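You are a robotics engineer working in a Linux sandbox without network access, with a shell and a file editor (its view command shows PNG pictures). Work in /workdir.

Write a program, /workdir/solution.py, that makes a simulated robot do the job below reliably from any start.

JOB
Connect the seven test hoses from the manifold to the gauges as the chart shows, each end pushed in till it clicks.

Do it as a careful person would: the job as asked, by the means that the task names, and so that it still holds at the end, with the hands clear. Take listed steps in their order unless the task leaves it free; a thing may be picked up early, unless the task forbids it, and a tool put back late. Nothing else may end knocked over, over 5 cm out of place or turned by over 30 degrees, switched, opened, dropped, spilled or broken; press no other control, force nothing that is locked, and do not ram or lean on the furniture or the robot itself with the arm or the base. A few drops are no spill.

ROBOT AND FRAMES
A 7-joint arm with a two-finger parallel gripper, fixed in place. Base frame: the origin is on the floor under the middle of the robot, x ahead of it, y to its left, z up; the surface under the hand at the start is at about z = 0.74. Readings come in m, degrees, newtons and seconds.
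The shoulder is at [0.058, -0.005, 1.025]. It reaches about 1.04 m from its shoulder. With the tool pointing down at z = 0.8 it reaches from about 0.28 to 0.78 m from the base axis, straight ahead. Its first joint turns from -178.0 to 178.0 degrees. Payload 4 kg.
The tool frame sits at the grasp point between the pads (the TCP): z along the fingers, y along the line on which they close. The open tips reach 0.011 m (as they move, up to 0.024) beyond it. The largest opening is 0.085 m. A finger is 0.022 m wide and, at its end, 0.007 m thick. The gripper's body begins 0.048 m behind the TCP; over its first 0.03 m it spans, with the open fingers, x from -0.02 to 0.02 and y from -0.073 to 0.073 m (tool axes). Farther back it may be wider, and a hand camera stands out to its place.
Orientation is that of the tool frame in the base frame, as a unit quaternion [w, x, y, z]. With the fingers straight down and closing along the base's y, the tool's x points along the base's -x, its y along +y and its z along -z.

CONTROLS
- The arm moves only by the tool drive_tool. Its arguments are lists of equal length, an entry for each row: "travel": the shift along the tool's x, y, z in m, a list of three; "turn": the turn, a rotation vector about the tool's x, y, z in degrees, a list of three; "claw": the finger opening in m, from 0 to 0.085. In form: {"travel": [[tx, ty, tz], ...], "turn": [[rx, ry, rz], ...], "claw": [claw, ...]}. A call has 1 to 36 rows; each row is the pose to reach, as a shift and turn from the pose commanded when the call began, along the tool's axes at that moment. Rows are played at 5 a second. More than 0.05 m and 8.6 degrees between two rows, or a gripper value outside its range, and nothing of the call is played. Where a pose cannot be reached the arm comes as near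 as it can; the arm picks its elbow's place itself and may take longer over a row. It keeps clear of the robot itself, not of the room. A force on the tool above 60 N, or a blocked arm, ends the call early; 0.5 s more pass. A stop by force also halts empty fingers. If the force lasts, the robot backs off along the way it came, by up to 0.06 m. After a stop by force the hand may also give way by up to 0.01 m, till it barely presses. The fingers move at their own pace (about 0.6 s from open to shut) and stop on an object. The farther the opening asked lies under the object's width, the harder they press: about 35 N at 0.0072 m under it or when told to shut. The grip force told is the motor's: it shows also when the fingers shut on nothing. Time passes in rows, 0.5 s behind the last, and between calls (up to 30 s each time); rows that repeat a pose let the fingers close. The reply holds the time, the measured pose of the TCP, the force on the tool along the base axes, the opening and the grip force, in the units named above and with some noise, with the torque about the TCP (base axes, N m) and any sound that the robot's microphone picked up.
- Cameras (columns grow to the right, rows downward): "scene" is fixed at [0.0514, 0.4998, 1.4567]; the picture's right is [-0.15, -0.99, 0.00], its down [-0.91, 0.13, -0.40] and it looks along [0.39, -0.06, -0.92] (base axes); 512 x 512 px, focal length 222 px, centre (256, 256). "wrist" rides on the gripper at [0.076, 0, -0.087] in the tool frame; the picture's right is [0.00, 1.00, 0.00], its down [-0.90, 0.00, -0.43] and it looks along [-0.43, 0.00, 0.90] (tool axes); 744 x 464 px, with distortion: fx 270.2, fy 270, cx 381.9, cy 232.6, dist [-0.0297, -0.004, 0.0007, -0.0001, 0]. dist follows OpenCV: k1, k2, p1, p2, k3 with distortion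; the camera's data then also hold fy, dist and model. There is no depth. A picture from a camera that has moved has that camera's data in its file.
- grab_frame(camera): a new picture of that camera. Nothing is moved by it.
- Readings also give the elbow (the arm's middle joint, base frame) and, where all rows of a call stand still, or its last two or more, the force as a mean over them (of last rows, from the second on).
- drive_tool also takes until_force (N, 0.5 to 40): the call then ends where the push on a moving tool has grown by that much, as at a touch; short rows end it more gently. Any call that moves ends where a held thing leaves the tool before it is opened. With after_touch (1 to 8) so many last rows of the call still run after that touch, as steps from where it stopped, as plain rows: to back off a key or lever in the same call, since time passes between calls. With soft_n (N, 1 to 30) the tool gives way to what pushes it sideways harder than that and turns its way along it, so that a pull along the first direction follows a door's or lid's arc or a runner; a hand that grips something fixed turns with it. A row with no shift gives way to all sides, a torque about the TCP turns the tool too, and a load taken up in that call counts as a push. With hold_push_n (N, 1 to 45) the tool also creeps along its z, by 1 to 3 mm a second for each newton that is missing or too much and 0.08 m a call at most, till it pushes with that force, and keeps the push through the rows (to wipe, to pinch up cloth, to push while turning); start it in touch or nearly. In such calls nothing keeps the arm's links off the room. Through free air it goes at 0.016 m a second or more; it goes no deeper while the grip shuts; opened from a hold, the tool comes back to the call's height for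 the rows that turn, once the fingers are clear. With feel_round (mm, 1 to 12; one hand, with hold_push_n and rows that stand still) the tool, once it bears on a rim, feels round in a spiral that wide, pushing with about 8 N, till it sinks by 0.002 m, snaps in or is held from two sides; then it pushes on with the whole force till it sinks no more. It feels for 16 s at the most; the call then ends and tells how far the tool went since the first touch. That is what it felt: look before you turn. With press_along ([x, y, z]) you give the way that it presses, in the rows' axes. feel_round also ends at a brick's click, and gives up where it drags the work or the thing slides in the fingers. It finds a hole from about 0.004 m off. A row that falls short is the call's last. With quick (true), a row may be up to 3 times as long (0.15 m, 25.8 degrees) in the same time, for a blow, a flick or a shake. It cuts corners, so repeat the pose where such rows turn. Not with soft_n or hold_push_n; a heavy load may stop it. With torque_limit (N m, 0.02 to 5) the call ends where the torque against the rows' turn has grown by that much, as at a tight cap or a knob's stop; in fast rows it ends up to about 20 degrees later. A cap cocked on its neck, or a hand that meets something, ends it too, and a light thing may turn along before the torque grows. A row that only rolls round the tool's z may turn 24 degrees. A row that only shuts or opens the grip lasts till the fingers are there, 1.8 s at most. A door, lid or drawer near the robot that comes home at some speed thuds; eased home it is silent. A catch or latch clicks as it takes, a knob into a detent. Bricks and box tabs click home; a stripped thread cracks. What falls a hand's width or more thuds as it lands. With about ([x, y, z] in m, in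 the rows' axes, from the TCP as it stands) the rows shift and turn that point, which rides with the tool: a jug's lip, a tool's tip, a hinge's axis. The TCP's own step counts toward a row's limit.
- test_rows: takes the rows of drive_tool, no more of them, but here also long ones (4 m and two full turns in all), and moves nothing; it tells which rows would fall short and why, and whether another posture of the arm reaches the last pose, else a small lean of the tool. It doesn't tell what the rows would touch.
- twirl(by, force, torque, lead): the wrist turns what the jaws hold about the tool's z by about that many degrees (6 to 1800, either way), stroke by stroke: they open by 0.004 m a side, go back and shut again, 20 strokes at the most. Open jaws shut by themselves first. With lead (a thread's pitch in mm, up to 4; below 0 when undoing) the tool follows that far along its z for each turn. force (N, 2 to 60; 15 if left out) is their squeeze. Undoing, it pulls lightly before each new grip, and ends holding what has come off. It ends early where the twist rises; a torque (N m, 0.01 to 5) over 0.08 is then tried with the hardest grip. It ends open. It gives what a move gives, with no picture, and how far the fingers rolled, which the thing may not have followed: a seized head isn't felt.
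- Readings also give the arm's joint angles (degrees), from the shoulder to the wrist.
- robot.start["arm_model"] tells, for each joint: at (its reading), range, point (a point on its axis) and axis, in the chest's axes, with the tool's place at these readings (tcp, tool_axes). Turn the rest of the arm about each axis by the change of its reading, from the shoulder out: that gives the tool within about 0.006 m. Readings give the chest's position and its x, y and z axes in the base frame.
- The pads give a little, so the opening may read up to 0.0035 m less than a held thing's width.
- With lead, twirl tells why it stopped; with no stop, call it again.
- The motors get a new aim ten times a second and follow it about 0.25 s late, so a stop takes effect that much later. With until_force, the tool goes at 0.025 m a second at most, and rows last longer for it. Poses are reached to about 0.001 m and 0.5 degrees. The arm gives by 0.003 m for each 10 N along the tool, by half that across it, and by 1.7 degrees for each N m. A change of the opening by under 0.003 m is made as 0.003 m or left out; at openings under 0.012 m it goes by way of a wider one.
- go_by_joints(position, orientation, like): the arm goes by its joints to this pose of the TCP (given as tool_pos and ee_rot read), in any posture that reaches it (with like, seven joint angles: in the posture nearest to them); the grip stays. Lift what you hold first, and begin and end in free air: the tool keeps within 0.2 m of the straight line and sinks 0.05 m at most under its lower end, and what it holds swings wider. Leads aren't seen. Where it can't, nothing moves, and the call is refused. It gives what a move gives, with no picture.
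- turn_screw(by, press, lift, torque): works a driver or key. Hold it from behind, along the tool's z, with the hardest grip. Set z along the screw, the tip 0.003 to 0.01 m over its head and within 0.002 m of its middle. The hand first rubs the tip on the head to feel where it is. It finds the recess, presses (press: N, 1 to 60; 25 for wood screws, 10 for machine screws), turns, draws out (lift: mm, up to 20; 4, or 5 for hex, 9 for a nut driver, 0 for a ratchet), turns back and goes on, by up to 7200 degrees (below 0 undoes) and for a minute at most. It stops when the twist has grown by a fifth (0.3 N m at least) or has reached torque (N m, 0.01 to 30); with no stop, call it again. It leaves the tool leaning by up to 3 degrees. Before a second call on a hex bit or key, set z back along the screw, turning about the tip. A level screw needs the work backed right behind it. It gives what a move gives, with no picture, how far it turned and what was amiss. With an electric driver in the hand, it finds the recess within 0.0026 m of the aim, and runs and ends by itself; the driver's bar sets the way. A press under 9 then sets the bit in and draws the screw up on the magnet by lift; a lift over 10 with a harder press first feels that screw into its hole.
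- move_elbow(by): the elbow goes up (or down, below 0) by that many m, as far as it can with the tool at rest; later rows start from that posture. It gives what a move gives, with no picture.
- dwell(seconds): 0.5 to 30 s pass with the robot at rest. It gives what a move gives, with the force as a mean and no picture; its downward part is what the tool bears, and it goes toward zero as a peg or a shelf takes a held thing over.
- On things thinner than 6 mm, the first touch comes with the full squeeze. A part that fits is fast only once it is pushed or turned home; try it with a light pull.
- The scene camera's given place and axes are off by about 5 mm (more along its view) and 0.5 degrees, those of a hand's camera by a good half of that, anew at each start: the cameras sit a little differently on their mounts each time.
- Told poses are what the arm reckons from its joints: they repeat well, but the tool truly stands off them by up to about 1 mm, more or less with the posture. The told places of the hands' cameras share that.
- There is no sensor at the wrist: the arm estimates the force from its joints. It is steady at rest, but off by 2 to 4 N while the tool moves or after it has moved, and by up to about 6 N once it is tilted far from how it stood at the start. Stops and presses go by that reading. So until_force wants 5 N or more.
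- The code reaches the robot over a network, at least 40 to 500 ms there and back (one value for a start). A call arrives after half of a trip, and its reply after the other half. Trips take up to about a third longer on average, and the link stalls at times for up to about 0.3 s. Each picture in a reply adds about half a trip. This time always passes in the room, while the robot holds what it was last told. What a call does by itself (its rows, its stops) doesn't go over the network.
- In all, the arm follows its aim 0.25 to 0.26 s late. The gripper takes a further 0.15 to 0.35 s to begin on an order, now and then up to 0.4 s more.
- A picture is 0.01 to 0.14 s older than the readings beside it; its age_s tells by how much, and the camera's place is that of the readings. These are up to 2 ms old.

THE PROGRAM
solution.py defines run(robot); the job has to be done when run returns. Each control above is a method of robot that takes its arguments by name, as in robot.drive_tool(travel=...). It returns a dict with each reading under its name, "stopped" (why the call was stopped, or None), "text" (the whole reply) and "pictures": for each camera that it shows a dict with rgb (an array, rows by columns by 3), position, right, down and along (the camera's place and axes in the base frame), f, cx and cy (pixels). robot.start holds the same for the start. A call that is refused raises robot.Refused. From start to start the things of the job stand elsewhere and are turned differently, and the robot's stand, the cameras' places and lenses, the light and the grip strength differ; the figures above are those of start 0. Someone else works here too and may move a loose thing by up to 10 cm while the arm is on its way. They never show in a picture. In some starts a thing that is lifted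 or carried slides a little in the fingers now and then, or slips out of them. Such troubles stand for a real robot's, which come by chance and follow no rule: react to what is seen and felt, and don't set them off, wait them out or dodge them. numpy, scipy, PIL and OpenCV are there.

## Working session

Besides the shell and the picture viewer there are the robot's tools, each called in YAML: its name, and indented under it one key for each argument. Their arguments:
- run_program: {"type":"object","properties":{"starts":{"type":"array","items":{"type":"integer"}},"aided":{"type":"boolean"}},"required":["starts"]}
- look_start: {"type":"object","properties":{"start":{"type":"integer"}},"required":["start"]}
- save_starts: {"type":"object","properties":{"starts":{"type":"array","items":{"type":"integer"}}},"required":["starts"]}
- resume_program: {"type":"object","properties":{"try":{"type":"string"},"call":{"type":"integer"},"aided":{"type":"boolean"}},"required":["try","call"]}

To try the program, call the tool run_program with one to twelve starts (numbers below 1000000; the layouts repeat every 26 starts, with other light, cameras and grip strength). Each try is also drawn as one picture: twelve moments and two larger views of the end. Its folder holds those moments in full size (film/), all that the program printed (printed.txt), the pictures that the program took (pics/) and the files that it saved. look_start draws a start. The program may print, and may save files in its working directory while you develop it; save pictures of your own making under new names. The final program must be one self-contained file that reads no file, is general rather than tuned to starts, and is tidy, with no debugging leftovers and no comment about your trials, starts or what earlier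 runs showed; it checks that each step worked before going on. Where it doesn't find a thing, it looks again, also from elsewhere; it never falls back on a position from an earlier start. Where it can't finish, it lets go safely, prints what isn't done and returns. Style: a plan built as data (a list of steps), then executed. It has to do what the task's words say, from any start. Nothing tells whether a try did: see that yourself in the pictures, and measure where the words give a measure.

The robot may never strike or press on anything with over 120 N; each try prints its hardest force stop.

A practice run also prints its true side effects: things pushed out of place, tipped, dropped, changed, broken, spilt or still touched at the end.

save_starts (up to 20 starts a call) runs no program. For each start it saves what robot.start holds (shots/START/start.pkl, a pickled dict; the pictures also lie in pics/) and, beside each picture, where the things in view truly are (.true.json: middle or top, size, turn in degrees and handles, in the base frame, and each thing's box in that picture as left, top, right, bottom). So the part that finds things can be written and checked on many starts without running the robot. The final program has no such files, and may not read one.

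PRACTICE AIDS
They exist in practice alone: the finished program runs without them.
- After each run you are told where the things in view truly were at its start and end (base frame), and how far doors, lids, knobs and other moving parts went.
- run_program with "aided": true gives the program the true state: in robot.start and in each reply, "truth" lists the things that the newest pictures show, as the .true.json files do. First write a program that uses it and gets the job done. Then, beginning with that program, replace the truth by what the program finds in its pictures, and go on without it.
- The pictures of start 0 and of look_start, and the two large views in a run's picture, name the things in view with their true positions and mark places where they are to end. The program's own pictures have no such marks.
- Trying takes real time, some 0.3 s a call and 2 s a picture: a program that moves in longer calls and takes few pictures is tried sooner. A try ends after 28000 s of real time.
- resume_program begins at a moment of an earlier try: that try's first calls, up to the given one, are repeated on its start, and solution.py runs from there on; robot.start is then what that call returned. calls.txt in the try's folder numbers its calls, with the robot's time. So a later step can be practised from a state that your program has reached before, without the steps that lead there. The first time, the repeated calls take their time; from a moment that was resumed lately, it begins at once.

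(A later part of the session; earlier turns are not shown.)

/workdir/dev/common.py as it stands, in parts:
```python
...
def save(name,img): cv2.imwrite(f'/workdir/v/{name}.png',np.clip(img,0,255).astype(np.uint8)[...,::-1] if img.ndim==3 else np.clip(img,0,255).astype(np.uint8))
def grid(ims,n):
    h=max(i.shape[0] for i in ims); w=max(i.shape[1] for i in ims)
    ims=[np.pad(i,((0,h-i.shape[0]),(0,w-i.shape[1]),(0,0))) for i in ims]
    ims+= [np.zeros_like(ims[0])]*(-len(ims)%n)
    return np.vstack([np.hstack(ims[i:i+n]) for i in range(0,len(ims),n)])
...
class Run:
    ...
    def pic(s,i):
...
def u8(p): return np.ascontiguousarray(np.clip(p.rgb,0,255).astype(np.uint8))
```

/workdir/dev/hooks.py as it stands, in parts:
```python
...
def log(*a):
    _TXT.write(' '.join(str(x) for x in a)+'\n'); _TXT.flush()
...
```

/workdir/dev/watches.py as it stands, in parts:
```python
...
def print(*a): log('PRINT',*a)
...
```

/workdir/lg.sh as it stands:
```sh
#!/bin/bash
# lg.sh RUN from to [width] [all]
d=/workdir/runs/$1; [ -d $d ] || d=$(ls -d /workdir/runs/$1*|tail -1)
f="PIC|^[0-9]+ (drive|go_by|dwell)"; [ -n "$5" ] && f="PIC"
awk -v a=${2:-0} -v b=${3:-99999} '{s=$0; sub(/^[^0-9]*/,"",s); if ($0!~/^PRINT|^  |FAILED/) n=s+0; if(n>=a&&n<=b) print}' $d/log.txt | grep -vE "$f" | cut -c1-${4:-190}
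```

View /workdir/v/m.png

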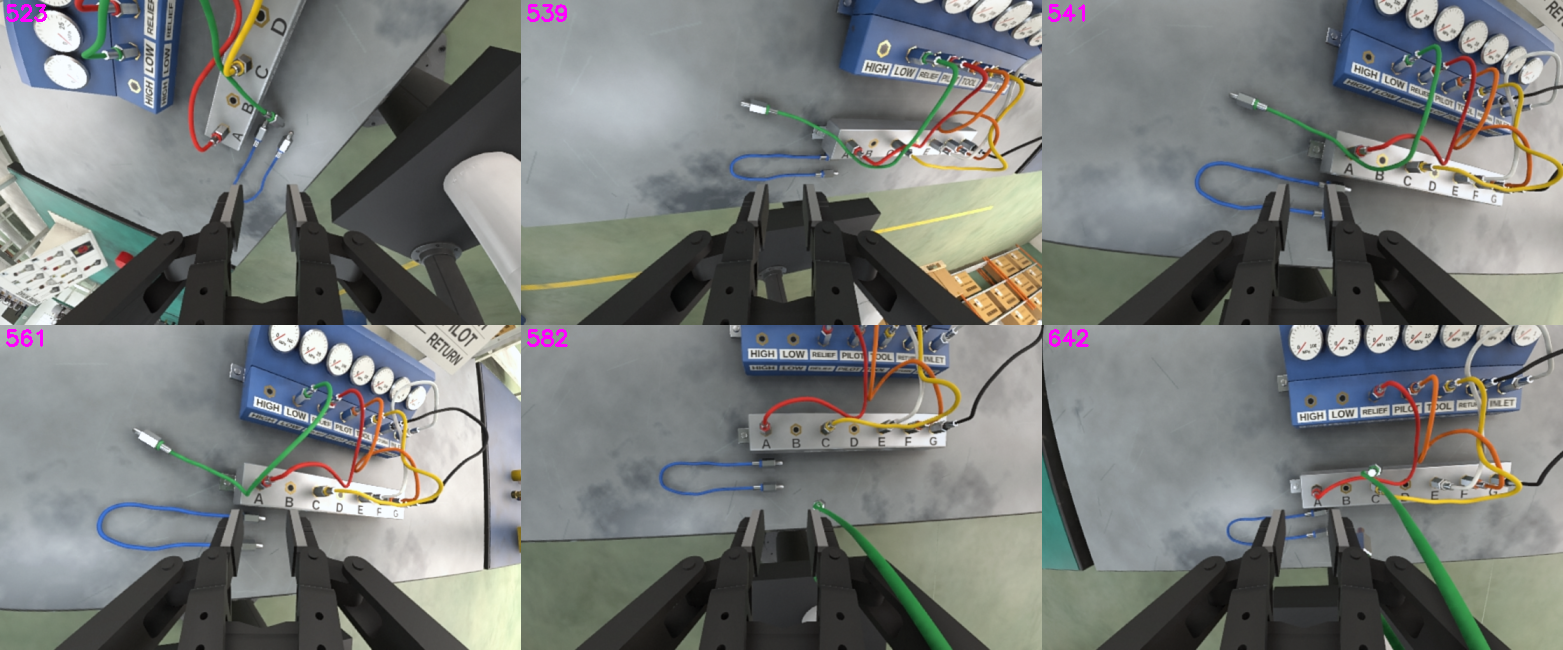

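```bash
cd /workdir && python3 - <<'EOF'
exec(open('dev/common.py').read())
R=Run('037_start74')
f=cv2.imread('runs/037_start74/film/07_1092s.png')[...,::-1]; print(f.shape)
h,w=f.shape[:2]
ims=[u8(R.pic(391)),cv2.resize(f[int(h*.4):int(h*.8),int(w*.2):int(w*.7)],(580,464),interpolation=cv2.INTER_CUBIC),u8(R.pic(444)),u8(R.pic(376))]
save('m',grid(ims,2))
EOF
```

```text
(400, 640, 3)
```

View /workdir/v/m.png

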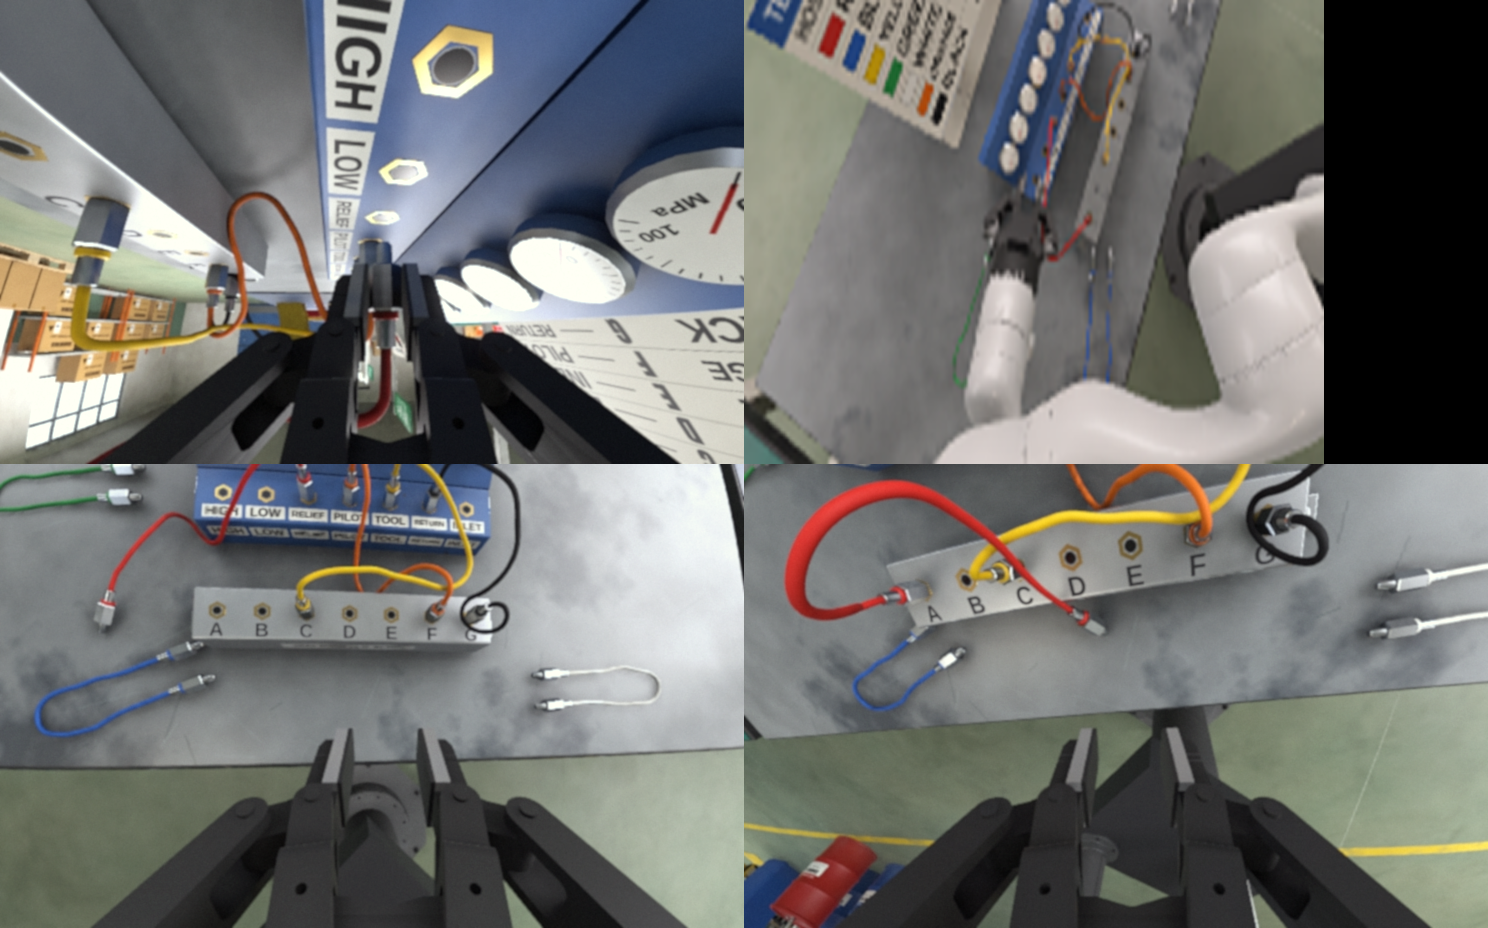

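```bash
cd /workdir && cat > dev/t_leave.py <<'EOF'
import re,sys,glob,collections
tot=collections.Counter(); bad=collections.Counter()
for d in sorted(glob.glob('/workdir/runs/'+sys.argv[1])):
    cur=None; inl=False
    for l in open(d+'/log.txt'):
        m=re.match(r'< (\d+) (first_port|lean_toward) \S+ (\w+) lean (\S+)',l)
        if m: cur=(m[2][0],m[3],m[4])
        m=re.match(r'< (\d+) push \S+ True',l)
        if m: inl=True; n=0; c=m[1]; tot[cur[:2]]+=1; st=''
        if inl:
            n+='SNAG' in l
            if 'pop' in l: st+=' POP'
            if 'caught in a hose' in l and 'PRINT' in l: st+=' CAUGHT'
            if l.startswith('=====') or ' locate ' in l:
                inl=False
                if n or st: print(d[-11:],c,cur,n,st); bad[cur[:2]]+=1
print({k:(bad[k],v) for k,v in tot.items() if k[0]=='l'}, sum(v for k,v in tot.items() if k[0]=='f'))
EOF
python3 dev/t_leave.py '03[467]_start*'; python3 dev/t_sum.py 037_start{73,54,64} | cut -c1-520
```

```text
036_start34 625 ('l', 'INLET', '0') 1 
036_start41 583 ('l', 'PILOT', '-160') 1 
037_start74 409 ('l', 'RELIEF', '-170') 12  POP
{('l', 'INLET'): (1, 33), ('l', 'RETURN'): (0, 34), ('l', 'TOOL'): (0, 33), ('l', 'PILOT'): (1, 33), ('l', 'RELIEF'): (1, 34), ('l', 'LOW'): (0, 32), ('l', 'HIGH'): (0, 30), ('l', 'C'): (0, 2), ('l', 'G'): (0, 5), ('l', 'B'): (0, 1), ('l', 'E'): (0, 2), ('l', 'F'): (0, 1), ('l', 'A'): (0, 1)} 248
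start73  ; 
  bla@33  P(263,110 az173 c0.7 t56) RETU^-150>(302,92) //  P(281,114 az-41 c0.6 t45) G^-160~ ! lay(322,67) ! H lay(247,138) P(320,172 az88 c1.9 t45) G^-150~ ! H lay(220,109) ! ! H lay(219,64)~~~ ! ! ! ; 
  yel@344  H lay(300,90) ! H ! H lay(390,60) P(487,12 az-45 c1.0 t45) C^-100>(-240,92) //  ! H lay(-148,28) H lay(-181,62) POP ! ; 
  bla@520  //  P(190,132 az-171 c0.2 t45) G^-160 ; 
  yel@571  P(-5,-60 az61 c1.8 t35) C^-30>(-257,38) ! P(-81,-54 az-84 c1.2 t56) C^-100>(-240,92) //  P(-205,44 az122 c2.2 t10) lay(-259,-108) P(-249,-85 az-156 c1.1 t45) TOOL^180 ;  H lay(270,120)
  ora@774  P(-220,-24 az-9 c2.7 t20) lay(420,-30) P(230,88 az62 c3.1 t56) F^-140>(255,138) //  P(254,96 az54 c1.5 t66) PILO^180~ ! P(255,99 az61 c1.2 t56) PILO^-160 ; 
  red@920  P(146,-104 az-176 c1.0 t45) A^-80>(-349,20) //  P(-327,45 az-175 c0.6 t45) RELI^-160 ; 
  whi@1012  P(211,-74 az178 c0.0 t56) E^-130>(240,-92) //  P(176,-50 az-53 c0.1 t66) INLE^10 ! ! ! ! ! ; 
  gre@1205  //  ; 
  blu@1205  // 
  check@1205 t3222  ; 
  bla@1205  //  ; 
  yel@1205  //  ; 
  ora@1205  //  ; 
  red@1205  //  ; 
  whi@1205  //  ; 
  gre@1205  //  ; 
  blu@1205  // 
  check@1205 t3222  ; 
  bla@1205  //  ; 
  yel@1205  //  ; 
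  ora@1205  //  ; 
  red@1205  //  ; 
  whi@1205  //  ; 
  gre@1205  //  ; 
  blu@1205  // 
  check@1205 t3222  ; 
  bla@1205  //  ; 
  yel@1205  //  ; 
  ora@1205  //  ; 
  red@1205  //  ; 
  whi@1205 
start54  ; 
  whi@33  P(219,-123 az163 c0.7 t45) INLE^180>(347,93) //  P(313,122 az-28 c1.7 t45) E^170~~ ! P(5,-56 az98 c3.5 t0) lay(370,81) ! H lay(294,138)~~ POP ! ;  P(252,192 az164 c1.0 t56) lay(270,210)
  whi@283  P(153,56 az-108 c3.3 t35) E^10>(-141,-108) //  P(-59,-53 az26 c1.1 t56) INLE^-30 ;  P(225,-22 az-179 c2.0 t45) lay(240,180)
  bla@403  ! ! ! ! ! ! //  ! ! ! ! ! ! ! ! ; 
  yel@723  P(288,107 az44 c1.4 t45) C^170>(142,-107) //  P(82,-136 az-8 c0.7 t56) TOOL^170 ; 
  ora@865  H lay(-270,90) P(-431,-14 az-141 c1.0 t56) F^-140>(297,56) //  P(215,44 az-68 c0.2 t45) PILO^180 ; 
  red@1013  P(239,180 az141 c0.6 t56) A^-110>(-300,138) //  P(-276,137 az-180 c0.0 t56) RELI^170 ; 
  gre@1099  P(-214,177 az31 c0.6 t56) D^-140>(202,-73) //  P(188,-133 az-60 c1.3 t35) LOW^-170 ; 
  blu@1208  P(-196,-98 az31 c0.1 t56) B^-120>(105,-90) //  P(73,-96 az-51 c0.5 t45) HIGH^180
  check@1290 t2960  ; 
  whi@1307  //  ; 
  bla@1307  P(221,65 az-177 c0.0 t56) G^-50>(273,165) //  P(175,70 az45 c1.6 t35) lay(374,26) P(229,-21 az36 c2.2 t10) lay(318,-81) P(243,-53 az-4 c1.1 t45) RETU^-50 ; 
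  yel@1462  //  ; 
  ora@1462  //  ; 
  red@1462  //  ; 
  gre@1462  //  ; 
  blu@1462  // 
  check@1462 t3374 
start64  ; 
  yel@33  ! ! ! ! ! ! //  ! H lay(-240,-60) P(-470,23 az158 c1.5 t56) C^-0>(-240,-91) P(-100,-72 az161 c1.3 t45) TOOL^-30~ ; 
  bla@226  P(227,114 az-160 c3.2 t-10) lay(270,-60) P(266,-48 az18 c1.1 t56) G^-160>(330,-91) //  P(300,-126 az-42 c1.6 t56) RETU^-20 ; 
  whi@335  P(200,-135 az165 c0.0 t56) E^-60>(-157,-74) //  P(-125,-100 az-122 c0.2 t45) INLE^-30 ; 
  ora@424  P(-244,63 az13 c3.1 t35) F^-60>(-112,-74) //  P(-78,-62 az-110 c0.6 t45) PILO^-160 ;  H lay(-270,30)
  red@534  P(209,-14 az174 c0.2 t45) A^-70>(-347,-38) //  H lay(-282,-57) P(-353,-119 az-124 c0.2 t45) RELI^-160 ; 
  gre@657  P(-221,123 az-20 c3.9 t-10) lay(-360,-60) P(-361,-62 az140 c1.3 t45) D^-60>(-202,-74) //  P(-177,-86 az-147 c0.2 t45) LOW^-160 ; 
  blu@765  P(-414,-19 az-147 c0.6 t45) B^-70>(-298,-56) //  P(-269,-62 az-129 c0.2 t45) HIGH^-150
  check@856 t2286 
```

```bash
cd /workdir && grep -n "is not in port\|did not stay" runs/03[467]_start*/log.txt | grep "seat SETBACK" | cut -c1-110; ./lg.sh 037_start73 84 125 170 all | grep -v "go_by\|free_ends"
```

```text
runs/034_start10/log.txt:566:< 416 seat SETBACK the plug did not stay in port C
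runs/034_start16/log.txt:1459:< 1120 seat SETBACK the plug did not stay in port E
runs/034_start25/log.txt:789:< 621 seat SETBACK the plug is not in port F
runs/036_start28/log.txt:1080:< 828 seat SETBACK the plug did not stay in port F
runs/036_start35/log.txt:172:< 130 seat SETBACK the plug is not in port E
runs/036_start35/log.txt:259:< 198 seat SETBACK the plug is not in port E
runs/036_start49/log.txt:756:< 583 seat SETBACK the plug did not stay in port TOOL
runs/037_start54/log.txt:251:< 199 seat SETBACK the plug did not stay in port E
runs/037_start73/log.txt:167:< 125 seat SETBACK the plug is not in port G
runs/037_start73/log.txt:300:< 221 seat SETBACK the plug is not in port G
runs/037_start73/log.txt:854:< 600 seat SETBACK the plug did not stay in port C
runs/037_start73/log.txt:1497:< 1098 seat SETBACK the plug did not stay in port INLET
< 84 locate 3.1s black 2 pics r1.70 (281.4 114.5 9.0) az-41 el-13 s0.77 
< 84 plug_grasp 0.1s cost 0.6 (281.4 114.5 9.0) az-41 el-13 s0.77 tilt 45 roll 0 depth 0.0 claw 28 flip 1
87 drive 221.8 2 q [46, 75, 2, 29, 22, 98, -132] (277.3 117.9 55.0) F [0.6, -0.2, 2.3] o 0.0269 0.1   
88 drive 223.9 7 q [46, 77, 2, 29, 22, 96, -132] (277.9 118.3 30.3) F [0.3, 1.4, 1.4] o 0.0269 0.2   
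89 drive 225.4 2 q [46, 77, 2, 29, 22, 96, -132] (277.8 118.3 30.3) F [0.34, 1.32, 1.46] o 0.0173 33.5   
< 89 pick 0.3s o 0.0173 curl -0.8 [-7.5 -0.2 20.6] pitch 45.1 yaw -0.1 0.72 
< 89 holds_well 0.1s True
< 89 lean_toward 0.0s G lean -160
> 89 carry (244 115 160) (167 0 260) (90 -20 295) (83 32 275) (79 -21 200)
90 drive 232.6 12 q [51, 63, -5, 38, 38, 100, -64] (237.7 123.5 179.4) F [0.8, 1.8, 0.4] o 0.0173 33.6   
91 drive 239.8 16 q [63, 49, -14, 65, 53, 108, -2] (149.0 23.2 268.4) F [1.6, 0.3, 0.1] o 0.0173 33.2   
92 drive 244.6 16 q [48, 36, -42, 72, 45, 101, 83] (77.2 -14.6 305.8) F [2.9, 3.0, -4.2] o 0.0173 34.4 stopped in row 16: the force on the tool changed by as much as was 
93 drive 248.6 16 q [65, 49, -12, 65, 52, 107, -1] (148.3 20.9 267.9) F [0.5, 0.0, 0.5] o 0.0173 34.0   
< 93 SNAG on the way to (73.8 -19.4 309.9)
94 drive 253.9 16 q [60, 40, -35, 91, 57, 90, 53] (61.0 -29.4 211.4) F [1.8, -0.3, 1.7] o 0.0173 33.7   
95 drive 258.3 4 q [64, 48, -30, 98, 62, 80, 28] (60.4 -30.2 119.1) F [-0.1, 1.1, 2.0] o 0.0173 33.8   
96 drive 260.2 4 q [65, 51, -29, 99, 65, 79, 24] (60.8 -29.8 89.6) F [-1.2, 2.1, 2.1] o 0.0173 33.8   
97 drive 263.3 6 q [58, 50, -27, 102, 69, 74, 27] (117.5 -9.8 89.9) F [-0.1, 1.3, 1.3] o 0.0173 33.9   
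98 drive 264.6 3 q [58, 50, -27, 102, 69, 74, 27] (117.1 -9.9 89.7) F [-0.18, 1.23, 1.35] o 0.0173 33.6   
< 99 fit_held 0.2s [-6.6 -0.  21.3] pitch 46.7 yaw -0.9 0.76 from [-7.5 -0.2 20.6] pitch 45.1 yaw -0.1 0.72  M(135.6 -2.3 79.7)
< 99 port_shift 0.0s 0.0 0.6 n2
100 drive 266.2 2 q [60, 51, -26, 102, 69, 74, 24] (116.6 -8.0 83.7) F [0.3, 0.0, 2.3] o 0.0173 33.8   
101 drive 267.6 3 q [60, 51, -26, 102, 69, 74, 24] (116.7 -8.1 83.6) F [0.3, 0.0, 2.3] o 0.0173 33.6   
102 drive 270.6 11 q [60, 52, -26, 102, 70, 74, 23] (116.7 -7.9 74.5) F [-0.7, 0.1, 4.4] o 0.0173 33.8 stopped in row 11: the force on the tool changed by as much as was 
103 drive 272.6 7 q [60, 53, -26, 102, 70, 74, 22] (116.5 -8.2 71.2) F [-0.1, -0.6, 10.0] o 0.0173 33.7   
< 103 enter 0.3s depth 5.5 [-6.6  0.5 21.3] pitch 46.7 yaw -0.9 0.76 
104 drive 273.9 3 q [60, 52, -26, 102, 70, 74, 23] (116.7 -8.1 71.3) F [1.34, 0.07, 3.95] o 0.0173 33.9   
105 drive 275.4 4 q [60, 53, -25, 101, 70, 74, 23] (116.4 -8.1 71.0) F [-0.87, -2.47, 10.92] o 0.0173 33.6   
106 drive 276.7 3 q [60, 53, -25, 101, 70, 74, 23] (116.2 -7.6 70.3) F [-2.78, -3.39, 14.1] o 0.0173 33.4   
107 drive 277.6 1 q [60, 53, -25, 102, 70, 74, 23] (116.4 -7.7 70.5) F [1.4, -1.1, 5.1] o 0.0173 33.9   
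< 107 push 0.0s False depth 6.3 
108 drive 279.1 2 q [60, 52, -25, 102, 71, 73, 22] (116.5 -8.1 70.2) F [1.05, 0.06, 3.81] o 0.0216 0.1   
109 drive 280.6 4 q [53, 46, -29, 103, 67, 69, 32] (128.3 -3.0 99.3) F [1.3, -0.3, 0.9] o 0.0216 0.0   
110 drive 282.1 2 q [53, 46, -29, 103, 67, 69, 32] (128.5 -3.6 98.4) F [1.31, -0.75, 1.92] o 0.0088 33.6   
111 drive 283.4 3 q [53, 46, -29, 103, 67, 69, 32] (128.5 -3.5 98.4) F [1.28, -0.94, 2.27] o 0.0088 34.1   
112 drive 284.9 4 q [53, 46, -29, 103, 67, 69, 32] (128.3 -2.5 97.9) F [-1.37, -1.31, 9.5] o 0.0088 34.0   
113 drive 286.4 4 q [53, 47, -29, 102, 67, 70, 31] (127.8 -1.7 97.4) F [-1.9, -2.51, 16.04] o 0.0091 33.4   
114 drive 287.9 4 q [53, 47, -29, 103, 68, 70, 31] (128.0 -1.8 96.6) F [-2.3, -1.48, 20.18] o 0.0088 33.7   
115 drive 289.2 3 q [54, 47, -29, 103, 68, 69, 30] (127.1 -2.0 94.4) F [-2.67, -0.53, 20.62] o 0.0088 33.8   
116 drive 290.5 3 q [54, 47, -28, 103, 68, 69, 30] (127.5 -2.1 93.4) F [-3.07, 0.44, 21.97] o 0.0088 34.0   
117 drive 291.8 3 q [54, 47, -28, 103, 68, 69, 30] (127.9 -2.0 93.4) F [-3.05, 0.55, 23.05] o 0.0088 33.9   
118 drive 293.1 3 q [53, 47, -28, 103, 68, 69, 30] (129.0 -1.8 93.4) F [-4.06, 1.47, 25.12] o 0.0088 33.8   
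119 drive 294.3 3 q [53, 47, -28, 103, 69, 69, 30] (129.8 -1.5 93.4) F [-4.15, 1.66, 25.1] o 0.0088 33.4   
120 drive 295.9 4 q [54, 47, -28, 103, 68, 69, 30] (128.3 -2.6 92.5) F [-1.05, 1.44, 20.99] o 0.0088 34.0   
121 drive 297.1 3 q [54, 47, -28, 103, 69, 69, 29] (125.8 -3.6 90.9) F [-2.44, 2.56, 20.27] o 0.0088 33.7   
122 drive 298.4 3 q [54, 47, -28, 103, 69, 69, 29] (124.5 -4.1 89.5) F [-3.73, 3.2, 22.0] o 0.0088 33.9   
123 drive 299.7 3 q [54, 47, -28, 103, 69, 69, 29] (124.5 -3.8 88.8) F [-5.34, 3.18, 23.44] o 0.0088 33.8   
124 drive 301.0 3 q [54, 47, -28, 103, 69, 69, 29] (125.3 -3.6 88.3) F [-6.55, 3.08, 23.53] o 0.0088 34.1   
125 drive 302.3 3 q [53, 48, -28, 104, 69, 68, 29] (135.5 -5.1 78.6) F [1.48, 0.19, 7.77] o 0.0088 33.9   
< 125 push SETBACK the plug is not in port G
< 125 seat SETBACK the plug is not in port G
< 125 insert SETBACK the plug is not in port G
```

```bash
cd /workdir && wc -l src/* && cat src/j_plugger*
```

```text
   131 src/a_base.py
   225 src/b_arm.py
    86 src/c_picture.py
   116 src/d_bench.py
   262 src/e1_hose.py
    52 src/e2_grasp.py
   146 src/f_room.py
   131 src/g_motion.py
   186 src/h_finder.py
   392 src/i_hands.py
   280 src/j_plugger.py
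   150 src/k_job.py
  2157 total
# ---------------------------------------------------------------- plugging in

# How the hand is set off while it pushes, in mm along its lean and beside it.
WIGGLE = ((0, 0), (2.5, 0), (-2.5, 0), (0, 1.5), (0, -1.5), (4.5, 0), (-4.5, 0))


class Plugger(Handler):
    """Brings held plugs into ports and pushes them home."""

    def __init__(self, mover):
        super().__init__(mover)
        self.squints = [0.0]

    @property
    def leans(self):
        return heading(self.bench.yaw + np.radians(np.arange(80, 281, 10)))

    def crowding(self, poses):
        """How near the hand comes at tool poses to the room and to the limits of the arm."""
        solid, fingers, body = self.room.gaps(poses, 0.02, self.room.others(self.colour))
        return (self.mover.postures(poses)[1] + 600 * over(0.004, solid) + 200 * over(0.005, fingers)
                + 70 * over(0.02, body))

    def drawn_back(self, pose, shift):
        """A pose moved by as much of a shift as reach and room allow."""
        poses = stacked([shifted(pose, share * shift) for share in np.linspace(0, 1, 7)])
        cost = self.crowding(poses) + 2000 * over(0.001, self.room.gaps(poses, 0.022, [])[0])
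        return pick_out(poses, np.r_[0, np.cumsum(cost[1:] - np.clip(cost[0], 0, 3) - 2)].argmin())

    def lean_costs(self, port, leans, holds):
        """What speaks against the hand leaning these ways at a port, for a plug that it holds as given."""
        room, top, hoses = self.room, self.bench.ports[port], self.room.others(self.colour)
        at_port = [self.crowding(holding(held, top - depth * UP, -UP, leans))
                   for held, depth in ((holds, 0.007), (holds, -0.05), (pushing_grip(), 0.012))]
        before = self.crowding(holding(holds, top + 0.012 * UP + 0.05 * leans, -UP, leans))
        sight = top + 0.02 * UP + np.linspace(0.03, 0.12, 10)[:, None, None] * (leans + 0.3 * UP)
        hidden = over(0.008, np.minimum(room.solid_gap(sight), hose_gap(sight, hoses))).max(0)
        corridor = room.solid_gap(top + 0.03 * UP + np.linspace(0.025, 0.06, 8)[:, None, None] * leans).min(0)
        return np.max(at_port, 0) + 0.3 * np.minimum(before, 4) + 200 * hidden + 1000 * over(0.016, corridor)

    def lean_toward(self, port, other, chance):
        """The best lean at one port of a hose whose other end is seated."""
        ports, leans = self.bench.ports, self.leans
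        cost = self.lean_costs(port, leans, self.held) + 1.5 * over(leans @ unit(ports[other] - ports[port]), 0)
        if cost.min() > 15:
            raise Setback(f"the hand has no room at port {PORTS[port]}")
        return leans[(cost + chance * self.random.random(len(cost))).argmin()]

    def holds_well(self, slack):
        """Whether the hand holds a plug so that it has about as much room at the ports as with the best hold."""
        if self.along is not None or self.held.way[2] < np.cos(np.radians(57)):
            return False
        best = Plug(PAD, np.array([np.cos(SQUARE.tilt), 0, np.sin(SQUARE.tilt)]), 1)
        now, at_best = (min(self.lean_costs(port, self.leans, holds).min() for port in ENDS[self.colour] if port != self.anchor)
                        for holds in (self.held, best))
        return now < at_best + slack

    def first_port(self):
        """For a loose hose: the port for the held plug, the lean there, and where the far end is left (bench frame)."""
        bench, options = self.bench, []
        lean, bearing = combinations(np.arange(len(self.leans)), np.radians(np.arange(0, 360, 5)))
        leans, ways = self.leans[lean], heading(bearing)
        bends = self.curl * np.cross(leans, UP)
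        for port in ENDS[self.colour]:
            cost = self.lean_costs(port, self.leans, self.held)
            if cost.min() > 15:
                raise Setback(f"the hand has no room at port {PORTS[port]}")
            spots = bench.local(bench.ports[port] + LEASH * ways)
            cost = (cost[lean] - cost.min() + self.way_costs(port, bends, ways) + self.room.flop_costs(self.colour, port, bends)
                    + np.interp(dot(leans, ways), [-0.3, -0.05, 1], [0, 0.5, 9])
                    + np.linalg.norm(spots - self.place_of(self.arm.pose), axis=1) + (port >= 7) * 0.2 * (4 - abs(port - 10)))
            best = np.argsort(cost)[:60]
            aside = np.cross(UP, ways[best])
            pointing = unit(unit(ways[best] + 0.8 * np.clip(2 * dot(leans[best], aside), -1, 1)[:, None] * aside) - 0.35 * UP)
            cost = cost[best] + 0.7 * self.taking_costs(Plug(self.sprung(port, bends[best], ways[best]), pointing, 1))
            options.append((cost.min(), port, leans[best[cost.argmin()]], spots[best[cost.argmin()]]))
        return min(options, key=lambda option: option[0])[1:]

    def port_shift(self, picture, port, lean):
        """How far a port lies off its reckoned place, going by the empty ports that show beside the plug."""
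        ports, side, shifts = self.bench.ports, np.cross(UP, lean), []
        for k in np.flatnonzero(np.linalg.norm(ports - ports[port], axis=1) < 0.05):
            uv = None if k in self.room.seated else spot_port(picture, ports[k], 0.004)
            if uv is not None:
                ray = picture.rays(uv)[0]
                shift = picture.position - ports[k] + ray * (ports[k] - picture.position)[2] / ray[2]
                shifts += [shift] * bool(abs(shift @ side) < 0.002)
        if not shifts:
            return np.median(self.squints) * side
        shift = np.mean(shifts, 0)
        self.squints.append(shift @ side)
        return (shift @ side) * side + 0.3 * (shift @ lean) * lean

    def line_up(self, port, lean, known, play):
        """See how the plug sits in the fingers over a port. Gives the place to aim its tip at."""
        arm, top = self.arm, self.bench.ports[port]
        arm.move(holding(known, top + 0.012 * UP, -UP, lean), step=0.015, rest=2)
        picture = arm.look()
        arm.aim = picture.tool
        self.held = fit_held(picture, known, play)
        if arm.opening < 0.0125:
            raise Setback("the plug is no longer held well")
        return top + self.port_shift(picture, port, lean)

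    def depth(self, port):
        return (self.bench.ports[port] - tip_of(in_base(self.held, self.arm.pose)))[2]

    def sweep(self, top, lean, way, length):
        """Push a hose that lies across a port aside with the plug's nose."""
        arm = self.arm
        arm.move(shifted(arm.aim, 0.006 * UP), holding(self.held, top + 0.014 * way + 0.011 * UP, -UP, lean), step=0.005)
        arm.feel(-0.0092 * UP, 5, 0.002)
        arm.feel(-(0.014 + length) * way, 8, 0.004)

    def enter(self, port, lean):
        """Feel for the hole with the plug's tip, always at the likeliest spot that is left."""
        arm, known, side, step = self.arm, self.held, np.cross(UP, lean), 0.00025
        spots = lattice(np.zeros(3), lean, side, 0.007, 0.004, step)
        for play in (0.3, 1.5):
            top = self.line_up(port, lean, known, play)
            belief = (1 + ((spots @ lean / 0.0016) ** 2 + (spots @ side / 0.0005) ** 2) / 3) ** -2.5
            arm.move(holding(self.held, top + 0.007 * UP, -UP, lean), step=0.005, degrees=4)
            for attempt in range(10):
                spot = spots.reshape(-1, 3)[ndimage.gaussian_filter(belief, 0.0006 / step).argmax()]
                rise = over(self.depth(port), -0.002)
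                arm.move(shifted(arm.aim, rise * UP), holding(self.held, top + spot + (rise - self.depth(port)) * UP, -UP, lean), rest=1)
                arm.feel((self.depth(port) - 0.006) * UP, 5, 0.0012)
                if 0.0008 < self.depth(port) < 0.003:
                    arm.feel(-0.006 * UP, 10, 0.001)
                if self.depth(port) > 0.0028:
                    found = arm.aim.R.T @ (top + spot - self.bench.ports[port])
                    self.held = self.held._replace(centre=self.held.centre - found)
                    return
                if self.depth(port) < -0.0028:
                    self.sweep(top, lean, unit((-1) ** attempt * lean + (-1) ** (attempt // 2) * 0.4 * side), 0.007)
                else:
                    belief *= 1 - 0.9 * np.exp(-0.5 * (np.linalg.norm(spots - spot, axis=-1) / 0.0008) ** 4)
            arm.move(shifted(arm.aim, 0.006 * UP))
        raise Setback(f"the plug did not find port {PORTS[port]}")

    def push(self, port, lean, force, enough=np.inf):
        """Press the held plug down a port till it clicks or is deep enough. Tells whether it clicked.

        The hand is kept over the port against the arm's give. Where the plug binds, the hand is set off
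        in turn to all sides, first against the side to which it strayed.
        """
        arm, clicks = self.arm, self.arm.clicks
        line = holding(self.held, self.bench.ports[port] - self.depth(port) * UP, -UP, lean)
        arm.move(line, degrees=2, rest=2)
        unloaded, sunk, drift, stage = arm.force[2], 0.0, np.zeros(3), 0
        offsets = np.zeros((len(WIGGLE), 3))
        for _ in range(10 + 3 * len(WIGGLE)):
            load, astray = arm.force[2] - unloaded, (line.p - arm.pose.p) * [1, 1, 0]
            if arm.clicks > clicks or self.depth(port) > enough + 0.002:
                break
            if self.depth(port) > (0.0135 if load < 5 else 0.019):
                self.room.unseat(port)
                raise Setback(f"the plug is not in port {PORTS[port]}")
            if load > force - 2 and np.linalg.norm(astray + offsets[stage]) < 0.001:
                if stage == 0:
                    offsets = 0.001 * np.array(WIGGLE) @ [np.copysign(1, drift @ lean) * lean, np.cross(UP, lean)]
                stage += 1
                if stage == len(WIGGLE) or self.depth(port) > enough:
                    break
            deeper = np.clip((force - load) / 2000, -0.002, 0.004)
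            drift = (drift + 0.8 * (astray + offsets[stage])) * (1 + deeper / sunk * 0.5 if sunk > 0.005 else 1)
            sunk += deeper
            try:
                arm.move(shifted(line, drift - sunk * UP), step=0.003, rest=2)
            except Setback:
                if arm.clicks == clicks:
                    raise
        arm.move(shifted(line, (arm.pose.p - line.p) * UP), step=0.008)
        return arm.clicks > clicks

    def take_ferrule(self, port, lean, depth):
        """Shut the open fingers on the ferrule of a plug that stands in a port. Tells whether it is there."""
        self.held = pushing_grip()
        self.arm.move(holding(self.held, self.bench.ports[port] - depth * UP, -UP, lean), step=0.01)
        self.arm.move(claw=0, rest=1)
        return 0.006 < self.arm.opening < 0.019

    def seat(self, port, lean, force):
        """Push a plug in as far as it goes easily, then take it by the ferrule and push on its shoulder.

        Tells whether it clicked. If not, it is held by its hexagon again.
        """
        arm, held = self.arm, self.held
        if self.push(port, lean, 11, 0.0055):
            return True
        depth = min(self.depth(port), 0.007)
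        if depth < 0.0045:
            return False
        for more in (0, 2):
            arm.move(claw=0.022, rest=1)
            if not self.take_ferrule(port, lean, depth):
                raise Setback(f"the plug did not stay in port {PORTS[port]}")
            if self.push(port, lean, force + more):
                return True
        arm.move(claw=0.024, rest=1)
        arm.move(holding(held, self.bench.ports[port] - depth * UP, -UP, lean), step=0.01)
        arm.move(claw=0, rest=1)
        self.held = held
        return False

    def insert(self, port, lean, force):
        """Bring the held plug home. Where it won't go, a hose may be under it: it is drawn out and wipes the port clear."""
        arm, top = self.arm, self.bench.ports[port]
        way = self.bench.ey * np.sign(self.bench.local(top)[1] - GAUGE_ROW / 2)
        for attempt in range(3):
            if attempt:
                self.sweep(top, lean, (-1) ** (attempt + 1) * way, 0.034 - 0.007 * attempt)
                arm.move(shifted(arm.aim, 0.03 * UP), holding(self.held, top + 0.032 * UP, -UP, lean), step=0.015)
            self.enter(port, lean)
            if self.seat(port, lean, force):
                return
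            if arm.feel(0.025 * UP, 2 * SNAG, 0.005):
                break
        raise Setback(f"the plug did not click in port {PORTS[port]}")

    def approach(self, port, *poses):
        """Shift the hand through poses near a port, unless something is in the way."""
        for pose in poses:
            start = self.arm.aim
            if self.arm.feel(pose.p - start.p, 14, 0.01) and np.linalg.norm(pose.p - self.arm.pose.p) > 0.003:
                self.arm.move(start)
                raise Setback(f"something is in the way before port {PORTS[port]}")

    def leave(self, lean):
        """Let go of a seated plug and get clear of it: back from its hose, then up over the arches."""
        arm, start = self.arm, self.arm.aim
        back = self.drawn_back(start, 0.09 * lean + 0.03 * UP)
        self.let_go(0.022)
        if arm.feel(back.p - start.p, SNAG, 0.01):
            arm.move(Pose((start.p + arm.aim.p) / 2, start.R))
        self.mover.rise(0.22)
        arm.move(claw=READY)

    def plug_in(self, force, chance):
        room, bench, anchor = self.room, self.bench, self.anchor
        if anchor is None:
            port, lean, landing = self.first_port()
        else:
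            port = sum(ENDS[self.colour]) - anchor
            lean, landing = self.lean_toward(port, anchor, chance), None
        ready = holding(self.held, bench.ports[port] + 0.012 * UP, -UP, lean)
        before = self.drawn_back(ready, 0.06 * lean)
        self.carry_to(shifted(before, 0.03 * UP), landing)
        self.approach(port, before, ready)
        try:
            self.insert(port, lean, force)
        except Setback:
            self.arm.feel(0.02 * UP, 2 * SNAG, 0.005)
            raise
        room.seated[port], room.bends[port], room.misses = self.colour, self.curl * np.cross(lean, UP), []
        room.hoses[self.colour] = (trailing(room.ferrule(port), at_height(bench.world(landing), 0.008)) if anchor is None
                                   else arch(room.ferrule(anchor), room.ferrule(port)))
        self.leave(lean)

    def press_again(self, port, chance):
        """Come back to a seated plug that its hose may have drawn up a little, and press it home."""
        arm, self.colour, self.held = self.arm, self.room.seated[port], pushing_grip()
        try:
            lean = self.lean_toward(port, sum(ENDS[self.colour]) - port, chance)
            pose = holding(self.held, self.bench.ports[port] - 0.008 * UP, -UP, lean)
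            back = self.drawn_back(pose, 0.09 * lean + 0.03 * UP)
            self.mover.travel(self.drawn_back(back, 0.09 * UP))
            arm.move(claw=0.022)
            self.approach(port, back, pose)
            try:
                if not self.take_ferrule(port, lean, 0.008) and arm.opening < 0.006:
                    self.room.unseat(port)
                    raise Setback(f"the fingers found no plug in port {PORTS[port]}")
                self.push(port, lean, 22)
            finally:
                self.leave(lean)
        finally:
            self.colour = self.held = None
```

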